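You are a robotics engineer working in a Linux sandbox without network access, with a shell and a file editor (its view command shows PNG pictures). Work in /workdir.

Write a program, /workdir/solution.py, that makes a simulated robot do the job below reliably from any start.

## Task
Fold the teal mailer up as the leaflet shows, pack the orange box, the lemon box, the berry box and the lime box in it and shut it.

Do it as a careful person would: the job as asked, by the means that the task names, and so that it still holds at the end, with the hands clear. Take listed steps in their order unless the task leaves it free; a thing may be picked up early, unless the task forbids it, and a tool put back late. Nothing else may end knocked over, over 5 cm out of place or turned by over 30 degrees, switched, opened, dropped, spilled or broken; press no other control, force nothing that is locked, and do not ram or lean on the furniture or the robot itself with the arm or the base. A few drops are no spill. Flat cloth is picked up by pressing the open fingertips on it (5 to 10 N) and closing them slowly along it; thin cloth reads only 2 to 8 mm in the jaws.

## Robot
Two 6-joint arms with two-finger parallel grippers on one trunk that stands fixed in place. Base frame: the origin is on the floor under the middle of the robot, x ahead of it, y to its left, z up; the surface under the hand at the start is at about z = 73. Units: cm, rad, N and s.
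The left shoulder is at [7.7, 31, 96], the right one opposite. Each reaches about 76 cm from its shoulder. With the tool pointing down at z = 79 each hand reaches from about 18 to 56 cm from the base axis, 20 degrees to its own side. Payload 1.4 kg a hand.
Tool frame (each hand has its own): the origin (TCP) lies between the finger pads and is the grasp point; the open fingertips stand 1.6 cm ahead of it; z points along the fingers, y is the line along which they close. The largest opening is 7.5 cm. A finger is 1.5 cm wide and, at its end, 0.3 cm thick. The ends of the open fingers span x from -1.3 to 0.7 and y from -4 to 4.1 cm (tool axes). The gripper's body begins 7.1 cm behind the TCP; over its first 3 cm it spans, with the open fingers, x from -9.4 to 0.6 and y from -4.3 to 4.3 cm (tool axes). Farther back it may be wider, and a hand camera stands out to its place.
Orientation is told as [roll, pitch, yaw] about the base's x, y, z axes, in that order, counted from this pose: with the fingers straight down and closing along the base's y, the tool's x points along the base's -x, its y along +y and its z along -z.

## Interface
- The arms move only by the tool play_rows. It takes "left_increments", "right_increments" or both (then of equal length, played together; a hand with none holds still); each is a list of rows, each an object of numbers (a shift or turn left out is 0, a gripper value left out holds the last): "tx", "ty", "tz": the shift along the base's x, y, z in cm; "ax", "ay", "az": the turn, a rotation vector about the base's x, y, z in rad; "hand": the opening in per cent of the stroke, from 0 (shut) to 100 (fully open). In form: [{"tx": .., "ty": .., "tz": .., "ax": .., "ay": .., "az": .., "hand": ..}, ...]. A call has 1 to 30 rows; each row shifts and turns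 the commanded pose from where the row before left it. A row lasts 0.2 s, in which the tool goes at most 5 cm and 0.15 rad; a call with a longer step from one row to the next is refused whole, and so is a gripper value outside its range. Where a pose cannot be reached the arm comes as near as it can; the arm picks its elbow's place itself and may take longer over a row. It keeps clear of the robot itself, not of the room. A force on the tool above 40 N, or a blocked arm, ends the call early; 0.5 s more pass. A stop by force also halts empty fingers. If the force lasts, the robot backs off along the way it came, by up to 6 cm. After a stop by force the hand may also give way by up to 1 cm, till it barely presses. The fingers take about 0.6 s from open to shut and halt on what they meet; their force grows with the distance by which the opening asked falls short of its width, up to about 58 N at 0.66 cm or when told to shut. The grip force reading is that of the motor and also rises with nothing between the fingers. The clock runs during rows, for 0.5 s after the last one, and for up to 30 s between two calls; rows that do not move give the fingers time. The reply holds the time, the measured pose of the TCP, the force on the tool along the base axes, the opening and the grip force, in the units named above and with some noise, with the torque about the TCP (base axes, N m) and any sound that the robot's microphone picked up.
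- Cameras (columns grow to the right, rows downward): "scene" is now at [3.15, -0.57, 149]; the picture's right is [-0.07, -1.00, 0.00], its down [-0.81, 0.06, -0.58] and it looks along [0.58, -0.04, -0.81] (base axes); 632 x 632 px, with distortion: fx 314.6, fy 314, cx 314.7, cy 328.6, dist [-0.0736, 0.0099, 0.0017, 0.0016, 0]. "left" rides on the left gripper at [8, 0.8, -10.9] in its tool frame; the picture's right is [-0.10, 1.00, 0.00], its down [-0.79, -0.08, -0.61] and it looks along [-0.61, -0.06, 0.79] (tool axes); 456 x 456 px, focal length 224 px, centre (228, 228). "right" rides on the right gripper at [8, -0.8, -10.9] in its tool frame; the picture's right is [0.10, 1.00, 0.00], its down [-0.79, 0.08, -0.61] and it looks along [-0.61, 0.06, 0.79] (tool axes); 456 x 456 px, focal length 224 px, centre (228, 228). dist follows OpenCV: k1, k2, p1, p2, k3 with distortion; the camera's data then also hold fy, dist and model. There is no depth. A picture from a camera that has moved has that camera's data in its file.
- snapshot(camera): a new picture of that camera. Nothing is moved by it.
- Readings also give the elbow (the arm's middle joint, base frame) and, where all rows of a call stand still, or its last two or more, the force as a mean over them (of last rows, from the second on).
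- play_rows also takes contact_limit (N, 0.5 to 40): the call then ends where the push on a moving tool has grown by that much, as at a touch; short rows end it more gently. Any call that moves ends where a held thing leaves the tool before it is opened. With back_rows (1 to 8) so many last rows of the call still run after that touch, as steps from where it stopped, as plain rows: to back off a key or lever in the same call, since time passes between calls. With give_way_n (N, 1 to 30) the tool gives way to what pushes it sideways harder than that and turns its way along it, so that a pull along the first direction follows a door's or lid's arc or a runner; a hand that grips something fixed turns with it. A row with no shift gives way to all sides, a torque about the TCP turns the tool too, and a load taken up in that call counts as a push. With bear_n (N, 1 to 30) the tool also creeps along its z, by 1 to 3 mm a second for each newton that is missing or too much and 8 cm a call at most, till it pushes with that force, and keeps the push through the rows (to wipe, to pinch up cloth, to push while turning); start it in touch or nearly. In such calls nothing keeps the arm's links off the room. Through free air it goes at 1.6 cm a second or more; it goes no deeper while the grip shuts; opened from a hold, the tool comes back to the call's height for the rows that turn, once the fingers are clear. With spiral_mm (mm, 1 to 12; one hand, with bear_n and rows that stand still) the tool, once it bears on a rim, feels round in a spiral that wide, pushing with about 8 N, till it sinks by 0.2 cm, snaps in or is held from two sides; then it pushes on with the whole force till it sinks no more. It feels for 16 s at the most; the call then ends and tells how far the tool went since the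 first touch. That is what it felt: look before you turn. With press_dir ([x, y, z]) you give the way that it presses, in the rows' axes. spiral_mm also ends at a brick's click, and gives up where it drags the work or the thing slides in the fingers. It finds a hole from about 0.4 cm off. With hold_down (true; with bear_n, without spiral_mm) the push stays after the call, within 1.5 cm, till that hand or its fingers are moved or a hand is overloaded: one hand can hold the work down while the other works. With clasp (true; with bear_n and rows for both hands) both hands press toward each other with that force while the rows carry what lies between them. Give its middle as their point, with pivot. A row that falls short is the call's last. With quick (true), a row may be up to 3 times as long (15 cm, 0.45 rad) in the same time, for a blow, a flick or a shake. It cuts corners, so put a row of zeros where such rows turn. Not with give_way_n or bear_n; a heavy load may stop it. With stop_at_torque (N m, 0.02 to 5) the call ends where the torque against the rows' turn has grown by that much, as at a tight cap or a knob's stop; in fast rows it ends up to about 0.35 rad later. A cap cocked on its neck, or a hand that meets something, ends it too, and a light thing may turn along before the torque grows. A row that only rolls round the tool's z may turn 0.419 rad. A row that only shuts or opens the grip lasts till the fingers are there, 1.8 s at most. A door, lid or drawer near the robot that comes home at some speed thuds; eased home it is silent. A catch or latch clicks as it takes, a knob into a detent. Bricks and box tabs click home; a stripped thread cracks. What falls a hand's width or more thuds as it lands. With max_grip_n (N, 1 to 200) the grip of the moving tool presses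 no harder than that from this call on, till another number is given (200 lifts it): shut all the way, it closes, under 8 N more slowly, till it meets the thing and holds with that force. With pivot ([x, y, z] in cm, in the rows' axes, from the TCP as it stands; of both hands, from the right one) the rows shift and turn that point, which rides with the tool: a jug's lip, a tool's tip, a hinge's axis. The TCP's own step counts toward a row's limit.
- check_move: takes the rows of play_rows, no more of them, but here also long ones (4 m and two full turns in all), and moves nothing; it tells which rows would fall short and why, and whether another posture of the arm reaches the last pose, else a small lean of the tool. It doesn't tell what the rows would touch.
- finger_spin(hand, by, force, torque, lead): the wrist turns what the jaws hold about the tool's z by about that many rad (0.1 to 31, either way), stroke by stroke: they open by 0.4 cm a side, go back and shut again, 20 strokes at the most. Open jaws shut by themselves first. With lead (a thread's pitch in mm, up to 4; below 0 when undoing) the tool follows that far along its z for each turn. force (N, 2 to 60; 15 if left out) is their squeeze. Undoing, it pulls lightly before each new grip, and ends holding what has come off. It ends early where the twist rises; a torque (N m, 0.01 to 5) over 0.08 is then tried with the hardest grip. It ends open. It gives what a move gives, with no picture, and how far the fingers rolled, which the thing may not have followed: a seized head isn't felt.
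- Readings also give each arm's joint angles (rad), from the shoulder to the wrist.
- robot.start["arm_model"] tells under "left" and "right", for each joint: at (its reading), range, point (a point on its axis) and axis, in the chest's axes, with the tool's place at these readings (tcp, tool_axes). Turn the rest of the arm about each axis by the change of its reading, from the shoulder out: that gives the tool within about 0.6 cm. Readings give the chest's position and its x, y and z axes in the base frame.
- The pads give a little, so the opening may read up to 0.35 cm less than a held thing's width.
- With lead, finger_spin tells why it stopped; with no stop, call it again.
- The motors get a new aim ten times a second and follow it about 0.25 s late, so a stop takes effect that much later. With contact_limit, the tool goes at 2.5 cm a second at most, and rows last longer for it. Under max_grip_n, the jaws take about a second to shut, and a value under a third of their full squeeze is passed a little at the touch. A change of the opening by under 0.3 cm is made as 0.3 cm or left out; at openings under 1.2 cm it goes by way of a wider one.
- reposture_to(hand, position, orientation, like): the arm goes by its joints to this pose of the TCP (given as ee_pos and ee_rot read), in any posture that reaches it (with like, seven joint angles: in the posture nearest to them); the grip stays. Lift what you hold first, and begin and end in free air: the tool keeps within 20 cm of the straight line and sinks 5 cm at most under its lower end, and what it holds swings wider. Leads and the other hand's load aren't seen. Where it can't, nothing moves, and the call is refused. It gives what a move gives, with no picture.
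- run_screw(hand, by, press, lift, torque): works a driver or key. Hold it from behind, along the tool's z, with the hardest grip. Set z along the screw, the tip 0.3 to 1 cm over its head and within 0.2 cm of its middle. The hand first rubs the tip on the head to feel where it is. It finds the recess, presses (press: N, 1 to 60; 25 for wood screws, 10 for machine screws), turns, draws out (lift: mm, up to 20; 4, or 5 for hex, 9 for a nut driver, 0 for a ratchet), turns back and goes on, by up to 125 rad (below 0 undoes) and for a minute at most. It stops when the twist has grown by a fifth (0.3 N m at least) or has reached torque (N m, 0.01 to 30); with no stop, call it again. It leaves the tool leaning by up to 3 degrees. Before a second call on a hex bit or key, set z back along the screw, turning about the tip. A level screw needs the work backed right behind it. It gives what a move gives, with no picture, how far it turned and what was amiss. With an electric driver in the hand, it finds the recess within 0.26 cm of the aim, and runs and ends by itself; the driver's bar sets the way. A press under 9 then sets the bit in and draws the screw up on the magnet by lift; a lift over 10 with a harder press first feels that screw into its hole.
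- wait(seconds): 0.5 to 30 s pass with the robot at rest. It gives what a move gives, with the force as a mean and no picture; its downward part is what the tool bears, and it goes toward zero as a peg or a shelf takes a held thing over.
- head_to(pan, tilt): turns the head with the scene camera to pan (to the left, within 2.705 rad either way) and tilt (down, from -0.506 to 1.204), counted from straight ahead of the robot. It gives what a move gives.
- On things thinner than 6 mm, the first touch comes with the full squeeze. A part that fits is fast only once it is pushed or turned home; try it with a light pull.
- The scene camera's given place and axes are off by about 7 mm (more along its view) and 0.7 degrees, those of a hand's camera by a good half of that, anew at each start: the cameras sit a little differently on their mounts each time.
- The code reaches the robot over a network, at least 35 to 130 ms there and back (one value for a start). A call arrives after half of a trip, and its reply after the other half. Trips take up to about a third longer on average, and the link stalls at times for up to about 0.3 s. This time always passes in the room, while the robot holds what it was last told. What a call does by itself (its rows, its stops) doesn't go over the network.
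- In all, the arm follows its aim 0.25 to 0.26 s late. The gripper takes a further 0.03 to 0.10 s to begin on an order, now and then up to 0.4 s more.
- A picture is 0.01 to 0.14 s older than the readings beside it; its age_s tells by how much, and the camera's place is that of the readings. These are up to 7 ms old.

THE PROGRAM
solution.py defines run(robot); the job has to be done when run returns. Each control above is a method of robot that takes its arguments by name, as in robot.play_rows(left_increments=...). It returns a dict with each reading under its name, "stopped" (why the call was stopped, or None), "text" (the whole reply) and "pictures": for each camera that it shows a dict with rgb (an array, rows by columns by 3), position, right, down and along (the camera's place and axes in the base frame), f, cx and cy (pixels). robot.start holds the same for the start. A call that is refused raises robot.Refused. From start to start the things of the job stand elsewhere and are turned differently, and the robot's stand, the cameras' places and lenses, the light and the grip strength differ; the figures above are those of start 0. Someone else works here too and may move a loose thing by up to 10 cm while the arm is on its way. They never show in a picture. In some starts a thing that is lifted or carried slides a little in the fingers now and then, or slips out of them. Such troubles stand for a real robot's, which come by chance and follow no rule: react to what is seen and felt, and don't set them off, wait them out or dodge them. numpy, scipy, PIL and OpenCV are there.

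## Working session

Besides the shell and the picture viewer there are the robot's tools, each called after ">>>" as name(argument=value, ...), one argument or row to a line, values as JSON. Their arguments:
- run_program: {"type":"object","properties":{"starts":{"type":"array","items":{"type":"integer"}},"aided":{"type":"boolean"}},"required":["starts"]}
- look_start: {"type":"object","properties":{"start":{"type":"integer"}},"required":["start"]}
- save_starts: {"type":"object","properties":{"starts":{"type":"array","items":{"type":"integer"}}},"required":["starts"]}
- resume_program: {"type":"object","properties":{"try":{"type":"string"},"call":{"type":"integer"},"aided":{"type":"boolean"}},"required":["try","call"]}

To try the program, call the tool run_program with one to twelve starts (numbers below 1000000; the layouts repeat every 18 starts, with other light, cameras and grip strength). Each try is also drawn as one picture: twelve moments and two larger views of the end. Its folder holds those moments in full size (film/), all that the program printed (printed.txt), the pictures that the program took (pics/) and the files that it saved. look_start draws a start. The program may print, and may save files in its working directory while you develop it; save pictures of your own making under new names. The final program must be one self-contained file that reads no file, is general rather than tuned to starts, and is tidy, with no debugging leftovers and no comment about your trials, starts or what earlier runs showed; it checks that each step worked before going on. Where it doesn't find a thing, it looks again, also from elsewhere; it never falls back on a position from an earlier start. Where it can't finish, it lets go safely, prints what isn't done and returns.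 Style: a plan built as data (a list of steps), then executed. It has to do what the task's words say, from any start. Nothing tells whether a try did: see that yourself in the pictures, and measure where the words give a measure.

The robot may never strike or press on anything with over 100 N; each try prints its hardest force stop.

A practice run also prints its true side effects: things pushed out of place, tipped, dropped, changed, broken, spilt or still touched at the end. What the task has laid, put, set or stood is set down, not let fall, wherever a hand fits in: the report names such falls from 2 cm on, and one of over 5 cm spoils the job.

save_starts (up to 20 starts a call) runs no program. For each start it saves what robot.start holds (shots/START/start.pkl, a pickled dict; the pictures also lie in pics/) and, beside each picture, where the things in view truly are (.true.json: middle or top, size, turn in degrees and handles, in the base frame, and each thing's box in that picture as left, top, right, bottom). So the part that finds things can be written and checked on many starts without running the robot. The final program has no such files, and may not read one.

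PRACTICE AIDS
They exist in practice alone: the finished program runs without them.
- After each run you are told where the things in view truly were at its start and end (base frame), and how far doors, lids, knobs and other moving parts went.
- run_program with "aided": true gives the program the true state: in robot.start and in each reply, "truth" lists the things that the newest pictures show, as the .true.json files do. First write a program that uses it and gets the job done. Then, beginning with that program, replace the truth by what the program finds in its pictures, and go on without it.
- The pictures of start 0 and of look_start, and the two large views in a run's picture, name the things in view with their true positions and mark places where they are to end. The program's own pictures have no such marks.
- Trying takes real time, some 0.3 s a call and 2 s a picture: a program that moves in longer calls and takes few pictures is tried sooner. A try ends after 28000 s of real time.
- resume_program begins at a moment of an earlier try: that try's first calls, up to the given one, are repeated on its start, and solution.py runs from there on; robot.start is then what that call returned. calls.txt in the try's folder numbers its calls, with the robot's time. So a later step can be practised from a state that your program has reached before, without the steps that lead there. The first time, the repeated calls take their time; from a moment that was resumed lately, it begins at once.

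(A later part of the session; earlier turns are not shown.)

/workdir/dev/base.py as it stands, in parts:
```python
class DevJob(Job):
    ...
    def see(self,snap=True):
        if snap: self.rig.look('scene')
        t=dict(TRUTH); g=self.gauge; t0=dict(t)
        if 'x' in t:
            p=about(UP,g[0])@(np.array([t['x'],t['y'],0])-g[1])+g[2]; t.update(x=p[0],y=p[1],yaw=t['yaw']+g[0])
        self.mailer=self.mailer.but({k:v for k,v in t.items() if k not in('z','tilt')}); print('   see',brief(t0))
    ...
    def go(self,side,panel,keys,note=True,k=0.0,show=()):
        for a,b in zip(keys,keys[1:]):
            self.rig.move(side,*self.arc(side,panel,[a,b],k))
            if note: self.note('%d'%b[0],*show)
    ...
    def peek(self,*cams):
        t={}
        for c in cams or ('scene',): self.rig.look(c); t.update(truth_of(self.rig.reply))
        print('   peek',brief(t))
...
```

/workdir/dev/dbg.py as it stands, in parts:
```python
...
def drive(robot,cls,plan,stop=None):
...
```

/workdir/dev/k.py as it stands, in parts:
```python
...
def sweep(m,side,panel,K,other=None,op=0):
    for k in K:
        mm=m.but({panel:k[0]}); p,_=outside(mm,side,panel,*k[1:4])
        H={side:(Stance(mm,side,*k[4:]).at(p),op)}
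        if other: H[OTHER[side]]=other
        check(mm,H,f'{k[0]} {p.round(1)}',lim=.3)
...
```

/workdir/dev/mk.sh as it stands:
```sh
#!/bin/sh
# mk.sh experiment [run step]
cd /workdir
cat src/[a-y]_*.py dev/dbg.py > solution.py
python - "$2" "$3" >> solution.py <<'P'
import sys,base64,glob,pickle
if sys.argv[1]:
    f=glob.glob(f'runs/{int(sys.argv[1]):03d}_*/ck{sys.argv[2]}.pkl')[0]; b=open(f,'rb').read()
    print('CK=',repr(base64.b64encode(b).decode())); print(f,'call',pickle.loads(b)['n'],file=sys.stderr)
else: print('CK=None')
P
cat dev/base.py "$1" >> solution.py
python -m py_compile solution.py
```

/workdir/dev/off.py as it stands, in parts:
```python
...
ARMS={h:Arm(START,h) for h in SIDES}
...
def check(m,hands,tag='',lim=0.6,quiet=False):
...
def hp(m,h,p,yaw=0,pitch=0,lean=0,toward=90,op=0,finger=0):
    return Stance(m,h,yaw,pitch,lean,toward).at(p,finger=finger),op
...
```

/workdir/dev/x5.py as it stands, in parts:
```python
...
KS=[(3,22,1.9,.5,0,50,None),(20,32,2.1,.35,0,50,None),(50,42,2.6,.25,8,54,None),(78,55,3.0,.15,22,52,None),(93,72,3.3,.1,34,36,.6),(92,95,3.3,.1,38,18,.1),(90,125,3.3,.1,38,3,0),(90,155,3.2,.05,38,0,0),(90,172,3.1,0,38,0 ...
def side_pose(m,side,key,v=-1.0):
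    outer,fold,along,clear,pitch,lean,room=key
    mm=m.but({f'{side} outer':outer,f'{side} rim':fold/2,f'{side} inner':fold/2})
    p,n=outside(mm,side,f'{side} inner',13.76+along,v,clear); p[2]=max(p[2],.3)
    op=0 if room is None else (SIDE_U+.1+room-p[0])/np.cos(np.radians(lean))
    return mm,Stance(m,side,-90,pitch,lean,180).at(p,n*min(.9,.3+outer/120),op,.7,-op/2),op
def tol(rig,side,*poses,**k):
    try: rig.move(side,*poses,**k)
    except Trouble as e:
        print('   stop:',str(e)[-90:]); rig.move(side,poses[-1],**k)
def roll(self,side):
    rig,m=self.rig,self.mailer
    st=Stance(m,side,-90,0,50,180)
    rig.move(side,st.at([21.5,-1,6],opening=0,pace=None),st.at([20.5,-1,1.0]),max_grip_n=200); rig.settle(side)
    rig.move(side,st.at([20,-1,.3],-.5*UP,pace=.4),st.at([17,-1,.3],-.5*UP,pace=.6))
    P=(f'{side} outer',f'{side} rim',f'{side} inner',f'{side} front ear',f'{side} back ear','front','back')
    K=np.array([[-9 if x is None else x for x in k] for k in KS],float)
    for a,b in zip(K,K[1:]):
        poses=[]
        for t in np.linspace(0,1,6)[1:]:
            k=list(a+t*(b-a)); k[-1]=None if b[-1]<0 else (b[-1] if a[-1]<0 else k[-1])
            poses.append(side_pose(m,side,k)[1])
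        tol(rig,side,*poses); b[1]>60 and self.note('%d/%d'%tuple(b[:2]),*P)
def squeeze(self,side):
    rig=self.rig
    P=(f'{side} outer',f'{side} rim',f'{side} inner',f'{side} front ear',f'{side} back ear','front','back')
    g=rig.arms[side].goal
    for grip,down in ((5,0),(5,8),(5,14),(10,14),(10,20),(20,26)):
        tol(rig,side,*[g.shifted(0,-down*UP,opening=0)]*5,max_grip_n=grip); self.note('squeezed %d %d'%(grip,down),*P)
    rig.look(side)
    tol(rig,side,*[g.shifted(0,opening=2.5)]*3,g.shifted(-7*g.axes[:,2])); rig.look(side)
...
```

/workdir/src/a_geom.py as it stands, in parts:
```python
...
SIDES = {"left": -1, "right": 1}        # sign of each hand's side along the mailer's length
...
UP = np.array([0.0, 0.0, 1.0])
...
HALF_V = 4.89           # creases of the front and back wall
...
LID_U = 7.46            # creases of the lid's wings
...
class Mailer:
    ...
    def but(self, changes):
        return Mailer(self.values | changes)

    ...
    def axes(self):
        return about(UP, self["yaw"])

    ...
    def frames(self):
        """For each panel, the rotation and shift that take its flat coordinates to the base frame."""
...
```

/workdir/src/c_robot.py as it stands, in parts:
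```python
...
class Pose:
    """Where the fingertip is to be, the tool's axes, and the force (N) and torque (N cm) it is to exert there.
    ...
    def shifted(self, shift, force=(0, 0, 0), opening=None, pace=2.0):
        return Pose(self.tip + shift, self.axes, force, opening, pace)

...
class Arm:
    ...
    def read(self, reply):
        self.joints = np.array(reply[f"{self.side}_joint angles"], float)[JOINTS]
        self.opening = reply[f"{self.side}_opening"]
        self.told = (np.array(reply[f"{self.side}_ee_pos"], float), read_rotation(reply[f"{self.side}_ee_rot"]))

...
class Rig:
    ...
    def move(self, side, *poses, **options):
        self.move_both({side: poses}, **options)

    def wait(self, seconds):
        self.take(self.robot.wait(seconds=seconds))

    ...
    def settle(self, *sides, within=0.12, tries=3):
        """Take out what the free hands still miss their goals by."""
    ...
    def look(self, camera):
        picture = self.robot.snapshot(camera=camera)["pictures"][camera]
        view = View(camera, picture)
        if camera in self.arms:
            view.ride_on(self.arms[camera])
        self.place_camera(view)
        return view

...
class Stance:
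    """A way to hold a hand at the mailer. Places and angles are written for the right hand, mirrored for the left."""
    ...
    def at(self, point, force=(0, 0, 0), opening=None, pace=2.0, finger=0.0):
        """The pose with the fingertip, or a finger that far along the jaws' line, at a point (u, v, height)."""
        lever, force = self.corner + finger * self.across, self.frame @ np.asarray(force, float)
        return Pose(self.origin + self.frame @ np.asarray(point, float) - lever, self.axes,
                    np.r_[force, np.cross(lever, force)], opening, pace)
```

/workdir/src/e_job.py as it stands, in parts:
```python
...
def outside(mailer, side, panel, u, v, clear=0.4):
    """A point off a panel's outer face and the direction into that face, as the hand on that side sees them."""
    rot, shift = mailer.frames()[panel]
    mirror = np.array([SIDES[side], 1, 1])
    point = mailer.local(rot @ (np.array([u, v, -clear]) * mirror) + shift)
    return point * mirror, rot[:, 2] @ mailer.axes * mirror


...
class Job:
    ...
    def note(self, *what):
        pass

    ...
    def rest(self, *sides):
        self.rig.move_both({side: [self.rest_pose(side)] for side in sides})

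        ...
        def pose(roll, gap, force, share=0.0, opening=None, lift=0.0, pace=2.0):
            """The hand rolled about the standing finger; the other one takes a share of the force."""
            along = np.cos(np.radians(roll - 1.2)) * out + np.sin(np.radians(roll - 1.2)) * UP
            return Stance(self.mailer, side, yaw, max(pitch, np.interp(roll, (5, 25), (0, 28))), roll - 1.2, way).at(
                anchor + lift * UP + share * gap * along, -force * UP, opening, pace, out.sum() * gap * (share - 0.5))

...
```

>>> resume_program(
  try="044_start5",
  call=129,
  aided=true,
)

```text
start 5: the program ran to its end; ended at 339 s after 30 calls; force stops 0; side effects: none; picture: runs/051_start5/film.png
truly, at the start (base frame, cm): teal mailer middle [37.2, 0.6, 73.1], turned -57.0 degrees; orange box middle [46.4, 32.7, 73.9], turned 145.0 degrees; teal mailer inside top [37.6, 0.8, 73.2], turned -57.0 degrees; lemon box middle [54.5, -17.8, 73.9], turned -93.0 degrees; berry box middle [61.9, 18.7, 73.9], turned -51.0 degrees; lime box middle [52.3, -29.8, 73.9], turned 125.0 degrees; teal mailer left outer wall middle [31.4, 9.7, 73.1], turned to -0.0 degrees (shut 90.0, open 0.0); teal mailer left wall top middle [29.9, 12.0, 73.1], turned to -0.0 degrees (shut 90.0, open 0.0); teal mailer left inner wall middle [28.5, 14.3, 73.1], turned to -0.0 degrees (shut 90.0, open 0.0); teal mailer left back ear middle [37.9, 13.1, 73.1], turned to 0.0 degrees (shut 90.0, open 0.0); teal mailer left front ear middle [25.7, 5.3, 73.1], turned to -0.0 degrees (shut 90.0, open 0.0); teal mailer back wall middle [43.5, 4.6, 73.1], turned to -0.0 degrees (shut 90.0, open 0.0); teal mailer front wall middle [31.0, -3.3, 73.1], turned to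 0.0 degrees (shut 90.0, open 0.0); teal mailer left lid wing middle [44.7, 16.4, 73.1], turned to 0.0 degrees (shut 90.0, open 0.0); flask cup middle [47.5, -60.0, 89.6], turned -90.0 degrees; teal mailer lid middle [49.6, 8.5, 73.1], turned to -0.0 degrees (shut 90.0, open 0.0)
truly, at the end (base frame, cm): teal mailer middle [37.8, 0.2, 73.1], turned -85.0 degrees; orange box middle [46.4, 32.7, 73.9], turned 145.0 degrees; teal mailer inside top [38.2, 0.3, 73.2], turned -85.0 degrees; lemon box middle [41.5, -29.3, 73.9], turned -180.0 degrees; berry box middle [61.9, 18.7, 73.9], turned -51.0 degrees; lime box middle [52.3, -29.8, 73.9], turned 125.0 degrees; teal mailer left inner wall middle [36.5, 16.4, 73.1], turned to 0.6 degrees (shut 90.0, open 0.0); teal mailer left front ear middle [31.6, 9.9, 75.4], turned to -1.0 degrees (shut 90.0, open 0.0); teal mailer right inner wall middle [39.1, -15.9, 73.2], turned to 1.2 degrees (shut 90.0, open 0.0); teal mailer left wall top middle [36.7, 13.7, 73.1], turned to -0.6 degrees (shut 90.0, open 0.0); teal mailer right front ear middle [35.2, -8.3, 75.8], turned to 83.7 degrees (shut 90.0, open 0.0); teal mailer right wall top middle [38.9, -13.3, 73.1], turned to 1.2 degrees (shut 90.0, open 0.0); teal mailer left outer wall middle [36.9, 11.0, 73.1], turned to 0.0 degrees (shut 90.0, open 0.0); teal mailer right outer wall middle [38.7, -10.5, 73.1], turned to 0.0 degrees (shut 90.0, open 0.0); teal mailer left lid wing middle [45.6, 10.2, 82.3], turned to 0.1 degrees (shut 90.0, open 0.0); teal mailer right lid wing middle [46.5, -8.3, 82.6], turned to 22.4 degrees (shut 90.0, open 0.0)
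truly, parts that move: teal mailer left outer wall turns from 90 (shut) to 0 (open) degrees: -0 at the start, -0 to 0.5 on the way, 0 at the end; teal mailer left wall top turns from 90 (shut) to 0 (open) degrees: -0 at the start, -0.7 to -0 on the way, -0.6 at the end; teal mailer left inner wall turns from 90 (shut) to 0 (open) degrees: -0 at the start, -0 to 0.6 on the way, 0.6 at the end; teal mailer left back ear turns from 90 (shut) to 0 (open) degrees: 0 at the start, -1.3 to 0 on the way, -1.2 at the end; teal mailer left front ear turns from 90 (shut) to 0 (open) degrees: -0 at the start, -1 to -0 on the way, -1 at the end; teal mailer back wall turns from 90 (shut) to 0 (open) degrees: -0 at the start, -0 to 85 on the way, 67.7 at the end; teal mailer front wall turns from 90 (shut) to 0 (open) degrees: 0 at the start, 0 to 83.7 on the way, 79 at the end; teal mailer left lid wing turns from 90 (shut) to 0 (open) degrees: 0 at the start, 0 to 0.1 on the way, 0.1 at the end
[21 c129] hold left (17.3, 0) [22 c130] ear right back
   in  R(10.5 7.1 1.6|-0.1 0.2 0.2 o0.0 g0 F0 -1 1) -1.2 nan
   25  R(10.9 4.3 2.0|-0.0 0.6 0.5 o0.0 g0 F1 4 -1) 21 nan
   60  R(9.9 2.5 2.1|0.3 0.7 0.6 o0.0 g0 F1 2 -3) 63.7 nan
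   90  R(7.8 1.0 2.0|-0.1 -0.2 0.5 o0.0 g0 F0 1 -2) 103 nan
   134  R(5.1 2.3 1.8|-0.2 0.4 0.6 o0.0 g0 F1 -1 -0) 141.1 76.4
   90  R(7.9 0.6 1.4|-0.0 -0.6 0.2 o0.0 g0 F-2 0 0) 91.7 nan
   66  R(9.1 0.9 1.5|-0.2 -0.7 0.3 o0.0 g0 F-1 -4 1) 76.7 nan
   out  R(15.3 1.9 8.6|-0.1 0.2 0.4 o0.0 g0 F0 -0 -1) 66.5 nan
[23 c143] ear right front
   in  R(10.5 -7.0 1.3|-0.0 0.1 0.0 o0.0 g0 F-0 0 -2) -1 83.6
   25  R(10.9 -4.3 1.2|-0.0 -0.4 -0.2 o0.0 g0 F-1 -2 1) 19.6 nan
   60  R(9.6 -2.4 1.4|0.0 -0.3 -0.1 o0.0 g0 F2 -1 1) 73 nan
   90  R(7.8 -1.2 1.6|-0.1 0.2 0.1 o0.0 g0 F0 -2 -0) 102.9 82.3
   134  R(5.2 -2.3 1.4|-0.2 -0.1 0.1 o0.0 g0 F2 -2 2) 142.3 79.9
   90  R(7.9 -1.5 1.2|-0.0 -0.1 -0.1 o0.0 g0 F-0 2 -1) 106.6 79
   66  R(9.4 -1.9 1.3|0.0 0.0 0.0 o0.0 g0 F1 2 -1) 83.8 nan
   out  R(15.3 -1.7 8.4|-0.0 0.2 0.1 o0.0 g0 F-0 0 -2) 83.7 nan
[24 c155] withdraw left [25 c157] rest right [26 c158] see    see x=37.8 y=0.2 yaw=-85 front=79 back=67.7 rfe=83.7 rbe=66.6 rw=22.4
[27 call 159] end
```

```bash
cd /workdir && cat > /tmp/t.py <<'P'
exec(open('/workdir/dev/k.py').read())
m=m.but({'front':78,'back':76,'right inner':15,**{f'{s} {w} ear':83 for s in SIDES for w in('front','back')}})
H=hp(m,'left',(3.3,0,.15),-90,34,16,180)
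sweep(m,'right','front',[(a,6,-8.6,.35,0,35,20,90) for a in(70,80,92)],H)
sweep(m,'right','back',[(a,5.5,8.9,.3,-90,-5,55,180) for a in(70,80,92)],H)
P
python /tmp/t.py
cat > dev/x6.py <<'P'
exec_=None
def pushwall(self,side,which):
    rig,m=self.rig,self.mailer
    u,v,*st=(6,-8.6,0,35,20,90) if which=='front' else (5.5,8.9,-90,-5,55,180)
    K=[(a,u,v,.3,*st) for a in (60,75,85,93)]
    p,_=outside(m.but({which:60}),side,which,u,v,.3); S=Stance(m,side,*st); top=S.at(p).shifted(-7*S.axes[:,2],opening=0,pace=None)
    rig.move(side,top,S.at(p)); rig.settle(side)
    self.go(side,which,K,0,.15); self.peek(); rig.wait(3); self.note('top',which)
    self.go(side,which,K[::-1],0); rig.move(side,top.shifted(0)); self.rest(side); self.see()
DevJob.pushwall=pushwall
P
sed -n '1,/^DevJob.roll/p' dev/x5.py > /tmp/x.py; cat dev/x6.py >> /tmp/x.py; cat >> /tmp/x.py <<'P'
PLAN=[()]*38+[('pushwall','right','front'),('pushwall','right','back'),('roll','right'),('squeeze','right'),('withdraw','left'),('rest','right'),('see',)]
def run(robot): drive(robot,DevJob,PLAN)
P
sed -i 's/for grip,down in ((5,0),(5,8),(5,14),(10,14),(10,20),(20,26)):/for grip,down in ((5,0),(10,6),(20,10),(30,14)):/' /tmp/x.py
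sh dev/mk.sh /tmp/x.py 48 38
```

```text
70 [ 6.  -6.5  3.4] r.fing-front 0.2
80 [ 6.  -5.9  3.7] r.fing-front 0.3
92 [ 6.  -5.1  3.8] ok
70 [5.5 6.5 3.7] r.body-rw 0.0; r.fing-back 0.0; r.fing-lid 0.0; r.fing-rbe 0.0; r.fing-rw 0.0
80 [5.5 5.9 4. ] r.body-rw 0.0; r.fing-back 0.1; r.fing-lid 0.0; r.fing-rbe 0.1; r.fing-rw 0.0
92 [5.5 5.  4.1] r.fing-back 0.0; r.fing-lid 0.0; r.fing-rbe 0.2; r.fing-rw 0.0; l.fing-lid 0.1; l.fing-lw 0.2runs/048_start5/ck38.pkl call 217
```

>>> resume_program(
  try="048_start5",
  call=217,
  aided=true,
)

```text
start 5: the program ran to its end; ended at 545 s after 54 calls; force stops 0; side effects: none; picture: runs/052_start5/film.png
truly, at the start (base frame, cm): teal mailer middle [37.2, 0.6, 73.1], turned -57.0 degrees; orange box middle [46.4, 32.7, 73.9], turned 145.0 degrees; teal mailer inside top [37.6, 0.8, 73.2], turned -57.0 degrees; lemon box middle [54.5, -17.8, 73.9], turned -93.0 degrees; berry box middle [61.9, 18.7, 73.9], turned -51.0 degrees; lime box middle [52.3, -29.8, 73.9], turned 125.0 degrees; teal mailer left outer wall middle [31.4, 9.7, 73.1], turned to -0.0 degrees (shut 90.0, open 0.0); teal mailer left wall top middle [29.9, 12.0, 73.1], turned to -0.0 degrees (shut 90.0, open 0.0); teal mailer left inner wall middle [28.5, 14.3, 73.1], turned to -0.0 degrees (shut 90.0, open 0.0); teal mailer left back ear middle [37.9, 13.1, 73.1], turned to 0.0 degrees (shut 90.0, open 0.0); teal mailer left front ear middle [25.7, 5.3, 73.1], turned to -0.0 degrees (shut 90.0, open 0.0); teal mailer back wall middle [43.5, 4.6, 73.1], turned to -0.0 degrees (shut 90.0, open 0.0); teal mailer front wall middle [31.0, -3.3, 73.1], turned to 0.0 degrees (shut 90.0, open 0.0); teal mailer left lid wing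 middle [44.7, 16.4, 73.1], turned to 0.0 degrees (shut 90.0, open 0.0); flask cup middle [47.5, -60.0, 89.6], turned -90.0 degrees; teal mailer lid middle [49.6, 8.5, 73.1], turned to -0.0 degrees (shut 90.0, open 0.0)
truly, at the end (base frame, cm): teal mailer middle [37.0, -0.2, 73.1], turned -94.0 degrees; orange box middle [46.4, 32.7, 73.9], turned 145.0 degrees; teal mailer inside top [37.4, -0.2, 73.2], turned -94.0 degrees; lemon box middle [41.5, -29.3, 73.9], turned -180.0 degrees; berry box middle [61.9, 18.7, 73.9], turned -51.0 degrees; lime box middle [52.3, -29.8, 73.9], turned 125.0 degrees; teal mailer right wall top middle [36.2, -11.6, 77.2], turned to 24.9 degrees (shut 90.0, open 0.0); teal mailer right inner wall middle [36.3, -9.6, 78.7], turned to 72.8 degrees (shut 90.0, open 0.0); teal mailer left lid wing middle [45.5, 8.5, 82.6], turned to 0.1 degrees (shut 90.0, open 0.0); teal mailer right outer wall middle [36.3, -10.0, 75.1], turned to 51.4 degrees (shut 90.0, open 0.0); teal mailer right lid wing middle [43.5, -9.7, 82.8], turned to 29.4 degrees (shut 90.0, open 0.0); teal mailer left front ear middle [34.4, 8.3, 75.7], turned to 83.6 degrees (shut 90.0, open 0.0); teal mailer left inner wall middle [38.0, 16.0, 73.2], turned to 0.4 degrees (shut 90.0, open 0.0); teal mailer left wall top middle [37.9, 13.3, 73.2], turned to -0.3 degrees (shut 90.0, open 0.0); teal mailer left outer wall middle [37.7, 10.6, 73.1], turned to 0.6 degrees (shut 90.0, open 0.0); teal mailer left back ear middle [41.1, 7.9, 76.0], turned to 82.1 degrees (shut 90.0, open 0.0)
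truly, parts that move: teal mailer left outer wall turns from 90 (shut) to 0 (open) degrees: -0 at the start, -0 to 0.6 on the way, 0.6 at the end; teal mailer left wall top turns from 90 (shut) to 0 (open) degrees: -0 at the start, -0.5 to -0 on the way, -0.3 at the end; teal mailer left inner wall turns from 90 (shut) to 0 (open) degrees: -0 at the start, -0 to 0.5 on the way, 0.4 at the end; teal mailer left back ear turns from 90 (shut) to 0 (open) degrees: 0 at the start, 0 to 82.4 on the way, 82.1 at the end; teal mailer left front ear turns from 90 (shut) to 0 (open) degrees: -0 at the start, -0 to 83.8 on the way, 83.6 at the end; teal mailer back wall turns from 90 (shut) to 0 (open) degrees: -0 at the start, -0 to 92.2 on the way, 72.2 at the end; teal mailer front wall turns from 90 (shut) to 0 (open) degrees: 0 at the start, 0 to 92.1 on the way, 83.3 at the end; teal mailer left lid wing turns from 90 (shut) to 0 (open) degrees: 0 at the start, 0 to 0.1 on the way, 0.1 at the end
[38 c217] pushwall right front
   peek x=37.8 y=0.2 yaw=-84 lfe=83.8 rfe=85.7 front=92.1 lbe=82.4 back=76 rbe=82
   top  R(5.5 -5.0 4.2|-0.1 0.1 0.1 o0.0 g0 F0 -3 1) 92.1
   see x=37.8 y=0.2 yaw=-84 rfe=85.7 lfe=83.8 front=84 lbe=82.4 back=76 rbe=81.9
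[39 c231] pushwall right back
   peek x=37.8 y=0.2 yaw=-84 rbe=81.9 lfe=83.8 rw=22.3 lbe=82.4 front=84 back=92.2 rfe=85.7
   top  R(5.4 5.4 4.5|-0.1 0.7 0.4 o0.0 g0 F-0 5 -2) 92.2
   see x=37.8 y=0.2 yaw=-84 rfe=85.7 lfe=83.8 front=84 lbe=82.4 back=85.8 rbe=81.9 rw=22.3
[40 c246] roll right
   93/72  R(7.1 -0.8 5.1|0.2 -0.2 0.1 o5.5 g0 F0 1 1) 91.1 24.2 45.8 96.3 93.4 83.4 70
   92/95  R(6.7 -0.8 4.9|0.2 -0.2 0.1 o4.2 g0 F-0 -0 -0) 89.2 27.9 67.7 89.3 89.1 83.4 70
   90/125  R(6.8 -0.5 3.8|0.1 0.0 0.1 o3.2 g0 F1 -1 1) 87.2 24.2 100.7 89 88.3 83.4 70
   dbg 258 right 5 [[0.2, 0.0, -0.2], [0.1, -0.0, -0.2], [0.1, -0.1, -0.2], [0.0, -0.1, -0.2]] [37.73, -7.39, 77.76] [-0.1, 0.9, -0.3] 2.05 2.2
   stop: w 5 (right hand): the held thing left the tool; the commanded pose is now the measured one
   90/155  R(7.4 -0.1 3.3|-0.0 0.5 0.7 o1.8 g9 F3 -3 7) 89.9 30.6 118.4 89.5 89.7 83.3 70.3
   90/172  R(7.8 0.1 3.3|-0.1 0.7 0.9 o1.3 g20 F1 -5 10) 90.2 35.8 123.3 89.7 89.7 83.3 70.4
[41 c260] squeeze right
   squeezed 5 0  R(7.6 0.2 3.3|-0.3 0.8 0.9 o1.5 g8 F1 -3 9) 89.7 38.1 116.7 89.4 89.4 83.3 70.6
   squeezed 10 6  R(7.6 0.1 3.2|-0.3 0.6 0.8 o1.5 g8 F1 -3 14) 89.7 38.4 116.5 89.4 89.4 83.3 70.8
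   squeezed 20 10  R(7.9 0.0 2.8|-0.0 0.6 0.4 o0.7 g17 F3 -3 19) 90.5 48.4 127 89.9 90 83.3 71.1
   squeezed 30 14  R(8.0 -0.2 2.6|0.1 0.4 0.3 o0.6 g29 F3 -3 22) 90.4 52.5 126 89.8 90 83.4 71.4
[42 c267] withdraw left [43 c269] rest right [44 c270] see    see x=37 y=-0.2 yaw=-94 rfe=85.7 lfe=83.6 front=83.3 lbe=82.1 back=72.2 ro=51.4 rr=24.9 rbe=82.2 rw=29.4 ri=72.8
[45 call 271] end
```

```bash
cd /workdir && cat > /tmp/t.py <<'P'
exec(open('/workdir/dev/k.py').read())
exec(open('/workdir/dev/x5.py').read().split('def tol')[0])
m=m.but({'front':84,'back':86,'right inner':15,**{f'{s} {w} ear':86 for s in SIDES for w in('front','back')}})
H=hp(m,'left',(3.3,0,.15),-90,34,16,180)
print('holder'); check(m,{'left':H},lim=1.5)
def run(KS,v):
    K=np.array([[-9 if x is None else x for x in k] for k in KS],float)
    for a,b in zip(K,K[1:]):
        for t in (.5,1):
            k=list(a+t*(b-a)); k[-1]=None if b[-1]<0 else (b[-1] if a[-1]<0 else k[-1])
            mm,p,op=side_pose(m,'right',k,v)
            _,out=check(mm,{'right':(p,op),'left':H},lim=1.2,quiet=True)
            print('%d/%d'%tuple(k[:2]),[o for o in out if not o.startswith('l.') and not any(o.startswith('r.fing-'+x+' ') for x in('ri','rr','ro','rfe','rbe'))])
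run(KS,-1)
P
python /tmp/t.py
```

```text
holder
 l.body-front 1.3; l.body-lfe 1.3; l.fing-floor 1.4; l.fing-front 1.2; l.fing-lid 1.3; l.fing-lfe 0.6; l.fing-lw 1.2
11/27 []
20/32 []
35/37 []
50/42 []
64/48 []
78/55 []
85/63 []
93/72 []
92/83 []
92/95 []
91/110 []
90/125 ['HANDS 3.8']
90/140 []
90/155 []
90/163 []
90/172 []
```

View /workdir/runs/052_start5/film.png

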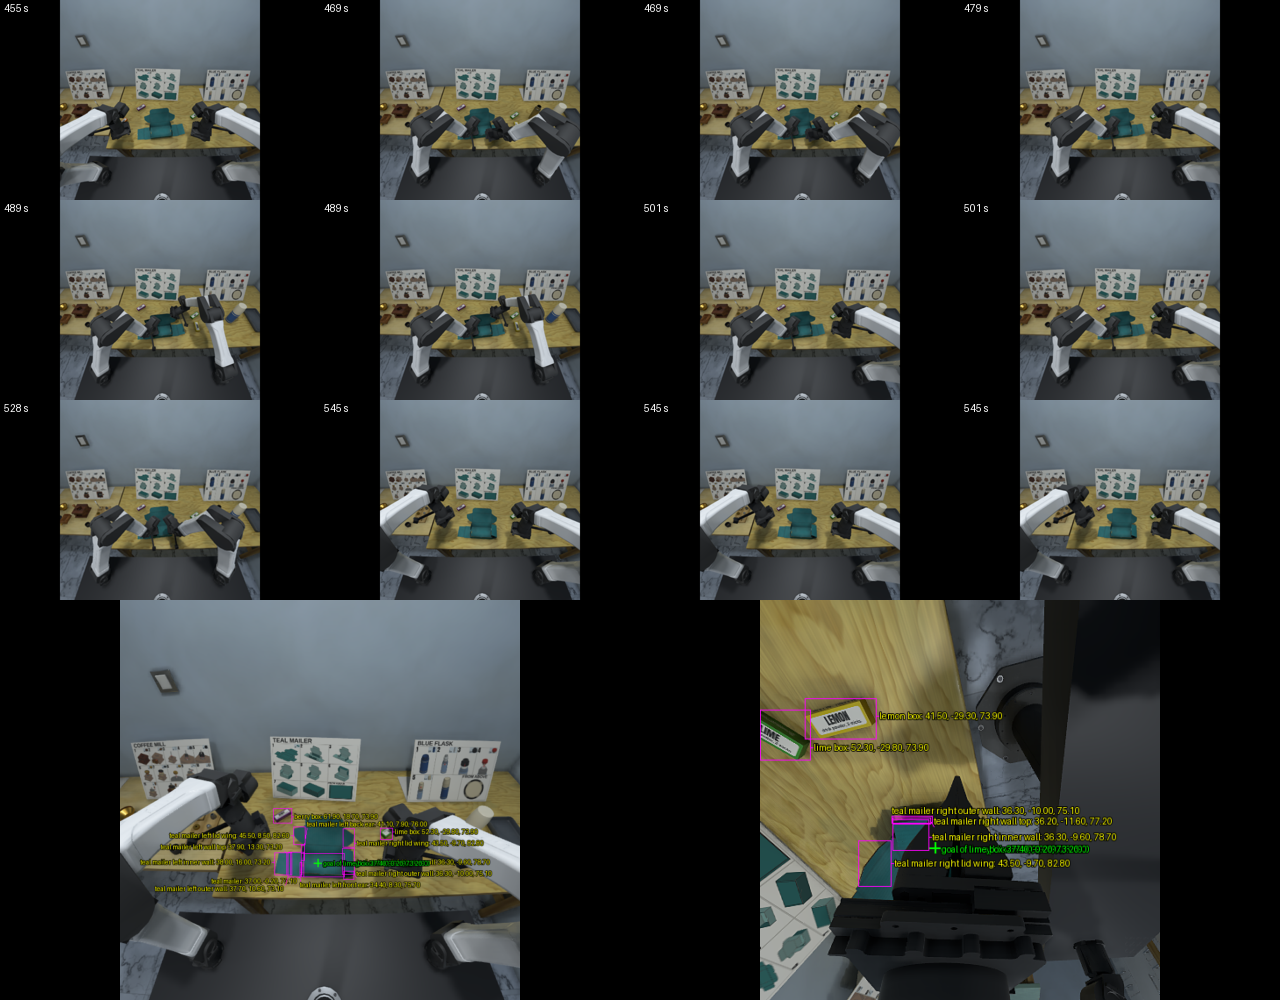

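```bash
cd /workdir && sed -n '1,/^DevJob.roll/p' dev/x5.py > /tmp/x.py && sed -i "s/b\[1\]>60 and self.note/rig.look('scene'); self.note/; s/'front','back')/'front','back',f'{side} wing')/" /tmp/x.py && cat >> /tmp/x.py <<'P'
KS=KS[:5]
PLAN=[()]*40+[('roll','right')]
def run(robot): drive(robot,DevJob,PLAN)
P
sh dev/mk.sh /tmp/x.py 52 40
```

```text
runs/052_start5/ck40.pkl call 246
```

>>> resume_program(
  try="052_start5",
  call=246,
  aided=true,
)

```text
start 5: the program ran to its end; ended at 519 s after 13 calls; force stops 0; side effects: sampler is still touched; sampler right inner is still touched; picture: runs/053_start5/film.png
truly, at the start (base frame, cm): teal mailer middle [37.2, 0.6, 73.1], turned -57.0 degrees; orange box middle [46.4, 32.7, 73.9], turned 145.0 degrees; teal mailer inside top [37.6, 0.8, 73.2], turned -57.0 degrees; lemon box middle [54.5, -17.8, 73.9], turned -93.0 degrees; berry box middle [61.9, 18.7, 73.9], turned -51.0 degrees; lime box middle [52.3, -29.8, 73.9], turned 125.0 degrees; teal mailer left outer wall middle [31.4, 9.7, 73.1], turned to -0.0 degrees (shut 90.0, open 0.0); teal mailer left wall top middle [29.9, 12.0, 73.1], turned to -0.0 degrees (shut 90.0, open 0.0); teal mailer left inner wall middle [28.5, 14.3, 73.1], turned to -0.0 degrees (shut 90.0, open 0.0); teal mailer left back ear middle [37.9, 13.1, 73.1], turned to 0.0 degrees (shut 90.0, open 0.0); teal mailer left front ear middle [25.7, 5.3, 73.1], turned to -0.0 degrees (shut 90.0, open 0.0); teal mailer back wall middle [43.5, 4.6, 73.1], turned to -0.0 degrees (shut 90.0, open 0.0); teal mailer front wall middle [31.0, -3.3, 73.1], turned to 0.0 degrees (shut 90.0, open 0.0); teal mailer left lid wing middle [44.7, 16.4, 73.1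], turned to 0.0 degrees (shut 90.0, open 0.0); flask cup middle [47.5, -60.0, 89.6], turned -90.0 degrees; teal mailer lid middle [49.6, 8.5, 73.1], turned to -0.0 degrees (shut 90.0, open 0.0)
truly, at the end (base frame, cm): teal mailer middle [37.9, 0.1, 73.1], turned -84.0 degrees; orange box middle [46.4, 32.7, 73.9], turned 145.0 degrees; teal mailer inside top [38.3, 0.2, 73.2], turned -84.0 degrees; berry box middle [61.9, 18.7, 73.9], turned -51.0 degrees; lime box middle [52.3, -29.8, 73.9], turned 125.0 degrees; teal mailer right wall top middle [38.7, -7.9, 78.3], turned to 31.8 degrees (shut 90.0, open 0.0); teal mailer right inner wall middle [38.5, -5.4, 79.2], turned to 40.7 degrees (shut 90.0, open 0.0); teal mailer right front ear middle [35.6, -8.0, 75.7], turned to 94.7 degrees (shut 90.0, open 0.0); teal mailer right outer wall middle [38.8, -8.0, 75.6], turned to 91.0 degrees (shut 90.0, open 0.0); teal mailer left front ear middle [33.9, 8.0, 75.7], turned to 83.8 degrees (shut 90.0, open 0.0); teal mailer front wall middle [32.7, -0.4, 75.5], turned to 83.5 degrees (shut 90.0, open 0.0); teal mailer left back ear middle [40.2, 8.8, 75.8], turned to 82.3 degrees (shut 90.0, open 0.0); teal mailer left outer wall middle [36.7, 10.9, 73.1], turned to 0.1 degrees (shut 90.0, open 0.0); teal mailer back wall middle [43.2, 0.7, 75.6], turned to 79.4 degrees (shut 90.0, open 0.0); teal mailer right lid wing middle [44.8, -8.3, 83.0], turned to 22.1 degrees (shut 90.0, open 0.0); teal mailer left wall top middle [36.4, 13.6, 73.1], turned to -0.5 degrees (shut 90.0, open 0.0)
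truly, parts that move: teal mailer left outer wall turns from 90 (shut) to 0 (open) degrees: -0 at the start, -0 to 0.1 on the way, 0.1 at the end; teal mailer left wall top turns from 90 (shut) to 0 (open) degrees: -0 at the start, -0.5 to -0 on the way, -0.5 at the end; teal mailer left inner wall turns from 90 (shut) to 0 (open) degrees: -0 at the start, -0 to 0.5 on the way, 0.5 at the end; teal mailer left back ear turns from 90 (shut) to 0 (open) degrees: 0 at the start, 0 to 82.4 on the way, 82.3 at the end; teal mailer left front ear turns from 90 (shut) to 0 (open) degrees: -0 at the start, -0 to 83.8 on the way, 83.8 at the end; teal mailer back wall turns from 90 (shut) to 0 (open) degrees: -0 at the start, -0 to 92.2 on the way, 79.4 at the end; teal mailer front wall turns from 90 (shut) to 0 (open) degrees: 0 at the start, 0 to 92.1 on the way, 83.5 at the end; teal mailer left lid wing turns from 90 (shut) to 0 (open) degrees: 0 at the start, 0 to 0.1 on the way, 0.1 at the end
[40 c246] roll right
   20/32  R(14.9 -1.1 3.4|-0.0 -0.1 -0.1 o0.0 g0 F1 1 -2) 22.1 7.5 22.9 85.7 81.9 83.9 85.8 nan
   50/42  R(11.9 -0.6 6.9|0.1 -0.1 -0.1 o0.0 g0 F1 2 0) 56.7 5.7 20.9 85.7 nan 83.9 84.1 22.3
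   78/55  R(7.5 -0.7 7.8|0.1 -0.2 -0.1 o0.0 g0 F1 2 -1) 90.5 5.1 19.5 90 nan 83.6 79.4 22.1
   93/72  R(7.1 -0.6 5.1|0.2 -0.0 0.0 o5.5 g0 F0 2 -0) 91 31.8 40.7 94.7 nan 83.5 79.4 22.1
[41 call 259] end
```

```bash
cd /workdir && cat >> dev/x6.py <<'P'
def riding(mailer,ref,panel,pose):
    (r0,s0),(r1,s1)=ref.frames()[panel],mailer.frames()[panel]; R=r1@r0.T
    return Pose(R@(pose.tip-s0)+s1,R@pose.axes,pose.force,pose.opening,pose.pace)
def wing_pose(m,side,angle,opening=0,back=0,pitch=45,d=2.1,z=10.6):
    ref=m.but({'back':90,'lid':0,f'{side} wing':0}); st=Stance(ref,side,0,pitch)
    p=st.at([LID_U+d,HALF_V,z]); p=p.shifted(-back*p.axes[:,2],opening=opening)
    return riding(m.but({f'{side} wing':angle}),ref,f'{side} wing',p)
P
cat > /tmp/t.py <<'P'
exec(open('/workdir/dev/k.py').read())
class DevJob: pass
exec(open('/workdir/dev/x6.py').read())
m=m.but({'front':84,'back':88,**{f'{s} {w}':90 for s in SIDES for w in('front ear','back ear','outer','rim','inner')}})
H=hp(m,'left',(8,-2,3.5),-90,20,0,180,op=.6)
for pitch in (35,45,55):
  for a in (-25,0,45,90,120,146):
    check(m.but({'right wing':a}),{'right':(wing_pose(m,'right',a,pitch=pitch),.16),'left':H},f'{pitch} {a}',lim=1,quiet=True)
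    o=check(m.but({'right wing':a}),{'right':(wing_pose(m,'right',a,pitch=pitch),.16),'left':H},lim=1.2,quiet=True)[1]
    print(pitch,a,[x for x in o if not x.startswith('l.') and 'fing-rw' not in x])
print(np.degrees(ARMS['right'].chain.limits).round())
P
python /tmp/t.py
```

```text
35 -25 []
35 0 []
35 45 []
35 90 ['r.fing-tuck 0.4']
35 120 ['r.fing-lid 0.6', 'r.fing-tuck 0.0', 'HANDS 1.8']
35 146 ['r.body-tuck 0.0', 'r.fing-lid 0.0', 'r.fing-tuck 0.0', 'HANDS 0.1']
45 -25 []
45 0 []
45 45 []
45 90 []
45 120 ['r.fing-lid 1.2', 'r.fing-tuck 0.5', 'HANDS 0.3']
45 146 ['r.body-tuck 0.1', 'r.fing-lid 0.4', 'r.fing-tuck 0.0', 'HANDS 0.1']
55 -25 ['r:j5=6']
55 0 []
55 45 []
55 90 []
55 120 ['HANDS 0.2']
55 146 ['r:j3=4', 'r.body-tuck 0.0', 'r.fing-lid 0.8', 'r.fing-tuck 0.0', 'HANDS 0.0']
[[-148.  173.]
 [ -88.  118.]
 [   2.  175.]
 [ -88.   88.]
 [   2.  178.]
 [-118.  118.]]
```

```bash
cd /workdir && cat >> dev/x6.py <<'P'
def unbend(self,side):
    rig,m=self.rig,self.mailer; w=m[f'{side} wing']; P=(f'{side} wing','back','lid')
    W=lambda a,b,**k: wing_pose(m.but({'back':b}),side,a,pitch=40,**k)
    p=W(w,m['back'],opening=4,back=6); p.pace=None
    rig.move(side,p,W(w,m['back'],opening=4)); rig.settle(side); self.peek()
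    rig.move(side,*[W(w,m['back'])]*6,max_grip_n=8); self.note('held',*P)
    rig.move(side,W(0,85),W(-20,91)); rig.wait(4); self.peek()
    rig.move(side,W(0,88),*[W(0,88,opening=3)]*3,W(0,88,opening=3,back=6)); self.rest(side); self.see()
DevJob.unbend=unbend
P
sed -n '1,/^DevJob.roll/p' dev/x5.py > /tmp/x.py; cat dev/x6.py >> /tmp/x.py; cat >> /tmp/x.py <<'P'
PLAN=[()]*39+[('unbend','right'),('roll','right'),('squeeze','right'),('withdraw','left'),('rest','right'),('see',)]
def run(robot): drive(robot,DevJob,PLAN)
P
sed -i 's/for grip,down in ((5,0),(5,8),(5,14),(10,14),(10,20),(20,26)):/for grip,down in ((5,0),(10,6),(20,10),(30,14)):/' /tmp/x.py
sh dev/mk.sh /tmp/x.py 52 39
```

```text
runs/052_start5/ck39.pkl call 231
```

>>> resume_program(
  try="052_start5",
  call=231,
  aided=true,
)

```text
start 5: the program ran to its end; ended at 542 s after 35 calls; force stops 0; side effects: none; picture: runs/054_start5/film.png
truly, at the start (base frame, cm): teal mailer middle [37.2, 0.6, 73.1], turned -57.0 degrees; orange box middle [46.4, 32.7, 73.9], turned 145.0 degrees; teal mailer inside top [37.6, 0.8, 73.2], turned -57.0 degrees; lemon box middle [54.5, -17.8, 73.9], turned -93.0 degrees; berry box middle [61.9, 18.7, 73.9], turned -51.0 degrees; lime box middle [52.3, -29.8, 73.9], turned 125.0 degrees; teal mailer left outer wall middle [31.4, 9.7, 73.1], turned to -0.0 degrees (shut 90.0, open 0.0); teal mailer left wall top middle [29.9, 12.0, 73.1], turned to -0.0 degrees (shut 90.0, open 0.0); teal mailer left inner wall middle [28.5, 14.3, 73.1], turned to -0.0 degrees (shut 90.0, open 0.0); teal mailer left back ear middle [37.9, 13.1, 73.1], turned to 0.0 degrees (shut 90.0, open 0.0); teal mailer left front ear middle [25.7, 5.3, 73.1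], turned to -0.0 degrees (shut 90.0, open 0.0); teal mailer back wall middle [43.5, 4.6, 73.1], turned to -0.0 degrees (shut 90.0, open 0.0); teal mailer front wall middle [31.0, -3.3, 73.1], turned to 0.0 degrees (shut 90.0, open 0.0); teal mailer left lid wing middle [44.7, 16.4, 73.1], turned to 0.0 degrees (shut 90.0, open 0.0); flask cup middle [47.5, -60.0, 89.6], turned -90.0 degrees; teal mailer lid middle [49.6, 8.5, 73.1], turned to -0.0 degrees (shut 90.0, open 0.0)
truly, at the end (base frame, cm): teal mailer middle [38.0, 0.1, 73.1], turned -84.0 degrees; orange box middle [46.4, 32.7, 73.9], turned 145.0 degrees; teal mailer inside top [38.4, 0.1, 73.2], turned -84.0 degrees; lemon box middle [41.5, -29.3, 73.9], turned -180.0 degrees; berry box middle [61.9, 18.7, 73.9], turned -51.0 degrees; lime box middle [52.3, -29.8, 73.9], turned 125.0 degrees; teal mailer left inner wall middle [36.2, 16.2, 73.1], turned to 0.4 degrees (shut 90.0, open 0.0); teal mailer right wall top middle [39.3, -11.2, 77.3], turned to 48.7 degrees (shut 90.0, open 0.0); teal mailer right inner wall middle [39.0, -9.0, 78.7], turned to 50.3 degrees (shut 90.0, open 0.0); teal mailer left wall top middle [36.5, 13.5, 73.1], turned to -0.5 degrees (shut 90.0, open 0.0); teal mailer left lid wing middle [42.9, 9.9, 83.0], turned to 0.1 degrees (shut 90.0, open 0.0); teal mailer left front ear middle [34.0, 7.9, 75.7], turned to 83.8 degrees (shut 90.0, open 0.0); teal mailer right outer wall middle [39.1, -9.7, 75.1], turned to 52.0 degrees (shut 90.0, open 0.0); teal mailer left outer wall middle [36.8, 10.8, 73.1], turned to 0.1 degrees (shut 90.0, open 0.0); teal mailer right lid wing middle [45.0, -8.5, 83.0], turned to -2.7 degrees (shut 90.0, open 0.0); teal mailer left back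 ear middle [40.2, 8.7, 75.6], turned to 82.3 degrees (shut 90.0, open 0.0)
truly, parts that move: teal mailer left outer wall turns from 90 (shut) to 0 (open) degrees: -0 at the start, -0 to 0.1 on the way, 0.1 at the end; teal mailer left wall top turns from 90 (shut) to 0 (open) degrees: -0 at the start, -0.5 to -0 on the way, -0.5 at the end; teal mailer left inner wall turns from 90 (shut) to 0 (open) degrees: -0 at the start, -0 to 0.5 on the way, 0.4 at the end; teal mailer left back ear turns from 90 (shut) to 0 (open) degrees: 0 at the start, 0 to 82.4 on the way, 82.3 at the end; teal mailer left front ear turns from 90 (shut) to 0 (open) degrees: -0 at the start, -0 to 83.8 on the way, 83.8 at the end; teal mailer back wall turns from 90 (shut) to 0 (open) degrees: -0 at the start, -0 to 90.9 on the way, 83.6 at the end; teal mailer front wall turns from 90 (shut) to 0 (open) degrees: 0 at the start, 0 to 92.1 on the way, 82.4 at the end; teal mailer left lid wing turns from 90 (shut) to 0 (open) degrees: 0 at the start, 0 to 0.1 on the way, 0.1 at the end
[39 c231] unbend right
   peek x=37.8 y=0.2 yaw=-84 rw=22.3 lfe=83.8 front=84 lbe=82.4 back=76 rbe=81.9
   held  R(9.0 6.9 11.1|0.0 0.0 0.3 o0.2 g11 F-0 1 -0) 23.4 76.3 0.5
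   peek x=37.8 y=0.2 yaw=-84 rw=-19 lfe=83.8 lbe=82.4 front=84 back=90.9 rbe=81.9
   see x=37.8 y=0.2 yaw=-84 rw=-2.8 lfe=83.8 front=84 lbe=82.4 back=85.7 rbe=81.9 rfe=85.7
[40 c242] roll right
   93/72  R(6.9 -0.7 5.2|-0.0 -0.2 0.2 o5.4 g0 F0 2 -1) 90.6 30.3 40.4 91.4 91.2 83.5 82.9
   92/95  R(6.4 -0.7 5.0|-0.2 -0.1 0.2 o4.2 g1 F1 -3 0) 90.5 47.8 43.3 90 90 83.5 82.9
   90/125  R(6.7 -0.7 3.8|-0.0 -0.1 0.1 o3.3 g0 F1 -1 1) 87.4 76.8 45.2 89 89 83.4 82.9
   90/155  R(7.3 -0.3 3.0|-0.1 0.3 0.3 o2.0 g0 F1 0 2) 89.8 91.5 59.2 89.4 89.4 83.7 83.6
   90/172  R(7.8 -0.2 2.8|-0.1 0.4 0.4 o1.2 g17 F-2 -1 5) 90.8 85.9 79.7 94 94 83.8 83.8
[41 c255] squeeze right
   squeezed 5 0  R(7.7 -0.2 2.8|-0.2 0.3 0.5 o1.2 g6 F2 -3 6) 90.7 84.5 81.9 92.7 92.7 83.8 83.8
   squeezed 10 6  R(7.7 -0.3 2.7|-0.2 0.3 0.3 o1.2 g9 F1 -1 11) 90.7 84.1 82.5 92.4 92.4 83.8 83.8
   squeezed 20 10  R(7.8 -0.4 2.7|-0.1 0.2 0.3 o1.1 g16 F1 -2 16) 90.9 81.9 85.6 94.1 94.1 83.8 83.8
   squeezed 30 14  R(7.9 -0.6 2.5|-0.0 -0.0 0.1 o1.0 g28 F2 -4 21) 90.8 78.8 90.7 93.9 93.9 83.8 83.8
[42 c262] withdraw left [43 c264] rest right [44 c265] see    see x=38 y=0.1 yaw=-84 rw=-2.7 lfe=83.8 front=82.4 lbe=82.3 back=83.6 rbe=82.2 rfe=85.7 ri=50.3 rr=48.7 ro=52
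[45 call 266] end
```

```bash
cd /workdir && sed -n '1,/^DevJob.roll/p' dev/x5.py > /tmp/x.py; cat >> /tmp/x.py <<'P'
def squeeze(self,side):
    rig=self.rig
    P=(f'{side} outer',f'{side} rim',f'{side} inner',f'{side} front ear',f'{side} back ear','front','back')
    g=rig.arms[side].goal; g.tip=rig.arms[side].pose.tip
    for grip,down in ((5,0),(10,-3),(20,-5),(30,-5),(30,5),(30,14),(15,20)):
        tol(rig,side,*[g.shifted(0,-down*UP,opening=0)]*5,max_grip_n=grip); self.note('squeezed %d %d'%(grip,down),*P)
    rig.look(side)
    tol(rig,side,*[g.shifted(0,opening=2.5)]*3,g.shifted(-7*g.axes[:,2])); rig.look(side)
DevJob.squeeze=squeeze
PLAN=[()]*41+[('squeeze','right'),('rest','right'),('see',)]
def run(robot): drive(robot,DevJob,PLAN)
P
sh dev/mk.sh /tmp/x.py 54 41
```

```text
runs/054_start5/ck41.pkl call 255
```

>>> resume_program(
  try="054_start5",
  call=255,
  aided=true,
)

```text
start 5: the program ran to its end; ended at 536 s after 8 calls; force stops 0; side effects: sampler is still touched; sampler right side is still touched; sampler right inner is still touched; picture: runs/055_start5/film.png
truly, at the start (base frame, cm): teal mailer middle [37.2, 0.6, 73.1], turned -57.0 degrees; orange box middle [46.4, 32.7, 73.9], turned 145.0 degrees; teal mailer inside top [37.6, 0.8, 73.2], turned -57.0 degrees; lemon box middle [54.5, -17.8, 73.9], turned -93.0 degrees; berry box middle [61.9, 18.7, 73.9], turned -51.0 degrees; lime box middle [52.3, -29.8, 73.9], turned 125.0 degrees; teal mailer left outer wall middle [31.4, 9.7, 73.1], turned to -0.0 degrees (shut 90.0, open 0.0); teal mailer left wall top middle [29.9, 12.0, 73.1], turned to -0.0 degrees (shut 90.0, open 0.0); teal mailer left inner wall middle [28.5, 14.3, 73.1], turned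 to -0.0 degrees (shut 90.0, open 0.0); teal mailer left back ear middle [37.9, 13.1, 73.1], turned to 0.0 degrees (shut 90.0, open 0.0); teal mailer left front ear middle [25.7, 5.3, 73.1], turned to -0.0 degrees (shut 90.0, open 0.0); teal mailer back wall middle [43.5, 4.6, 73.1], turned to -0.0 degrees (shut 90.0, open 0.0); teal mailer front wall middle [31.0, -3.3, 73.1], turned to 0.0 degrees (shut 90.0, open 0.0); teal mailer left lid wing middle [44.7, 16.4, 73.1], turned to 0.0 degrees (shut 90.0, open 0.0); flask cup middle [47.5, -60.0, 89.6], turned -90.0 degrees; teal mailer lid middle [49.6, 8.5, 73.1], turned to -0.0 degrees (shut 90.0, open 0.0)
truly, at the end (base frame, cm): teal mailer middle [37.9, 0.1, 73.1], turned -84.0 degrees; orange box middle [46.4, 32.7, 73.9], turned 145.0 degrees; teal mailer inside top [38.3, 0.2, 73.2], turned -84.0 degrees; berry box middle [61.9, 18.7, 73.9], turned -51.0 degrees; lime box middle [52.3, -29.8, 73.9], turned 125.0 degrees; teal mailer right wall top middle [38.8, -7.8, 78.1], turned to 80.2 degrees (shut 90.0, open 0.0); teal mailer right inner wall middle [38.8, -7.6, 75.7], turned to 100.2 degrees (shut 90.0, open 0.0); teal mailer right outer wall middle [38.9, -8.1, 75.6], turned to 90.3 degrees (shut 90.0, open 0.0); teal mailer right front ear middle [35.8, -8.2, 75.6], turned to 89.7 degrees (shut 90.0, open 0.0); teal mailer right back ear middle [41.9, -7.5, 75.6], turned to 89.7 degrees (shut 90.0, open 0.0); teal mailer left front ear middle [33.9, 8.0, 75.6], turned to 83.8 degrees (shut 90.0, open 0.0); teal mailer left back ear middle [40.1, 8.7, 75.6], turned to 82.3 degrees (shut 90.0, open 0.0); teal mailer front wall middle [32.8, -0.4, 75.5], turned to 83.7 degrees (shut 90.0, open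 0.0); teal mailer left outer wall middle [36.7, 10.9, 73.1], turned to 0.1 degrees (shut 90.0, open 0.0); teal mailer back wall middle [43.1, 0.7, 75.6], turned to 83.7 degrees (shut 90.0, open 0.0); teal mailer right lid wing middle [45.0, -8.4, 83.0], turned to -2.7 degrees (shut 90.0, open 0.0)
truly, parts that move: teal mailer left outer wall turns from 90 (shut) to 0 (open) degrees: -0 at the start, -0 to 0.1 on the way, 0.1 at the end; teal mailer left wall top turns from 90 (shut) to 0 (open) degrees: -0 at the start, -0.5 to -0 on the way, -0.5 at the end; teal mailer left inner wall turns from 90 (shut) to 0 (open) degrees: -0 at the start, -0 to 0.5 on the way, 0.5 at the end; teal mailer left back ear turns from 90 (shut) to 0 (open) degrees: 0 at the start, 0 to 82.4 on the way, 82.3 at the end; teal mailer left front ear turns from 90 (shut) to 0 (open) degrees: -0 at the start, -0 to 83.8 on the way, 83.8 at the end; teal mailer back wall turns from 90 (shut) to 0 (open) degrees: -0 at the start, -0 to 90.9 on the way, 83.7 at the end; teal mailer front wall turns from 90 (shut) to 0 (open) degrees: 0 at the start, 0 to 84 on the way, 83.7 at the end; teal mailer left lid wing turns from 90 (shut) to 0 (open) degrees: 0 at the start, 0 to 0.1 on the way, 0.1 at the end
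[41 c255] squeeze right
   squeezed 5 0  R(7.8 -0.1 2.9|-0.0 0.0 0.1 o1.0 g4 F1 -1 -1) 90.5 76.3 95.1 90.4 90.4 83.7 83.7
   squeezed 10 -3  R(7.8 -0.0 3.0|0.0 0.2 0.2 o0.9 g8 F1 -0 -4) 90.6 75.2 97 91.2 91.2 83.7 83.7
   squeezed 20 -5  R(7.9 -0.0 3.1|0.1 0.2 0.3 o0.6 g18 F2 -1 -5) 90.4 72.1 108.2 89.9 89.9 83.7 83.7
   squeezed 30 -5  R(7.9 -0.0 3.1|0.1 0.2 0.3 o0.6 g30 F1 0 -5) 90.4 72 108.2 89.8 89.8 83.7 83.7
   squeezed 30 5  R(7.8 -0.3 2.9|0.0 -0.1 0.1 o0.6 g29 F1 -1 4) 90.4 72 108.3 89.9 89.9 83.7 83.7
   squeezed 30 14  R(8.0 -0.5 2.7|0.2 -0.3 -0.1 o0.6 g29 F1 -2 15) 90.5 72 108.3 90 90 83.7 83.7
   stop: a move was cut short: out of reach
TROUBLE a move was cut short: out of reach out of reach, approached as far as the arm can: row 1 (row 1: the arm would meet the robot's body; short by 3.5 cm and 0.105 rad)
```

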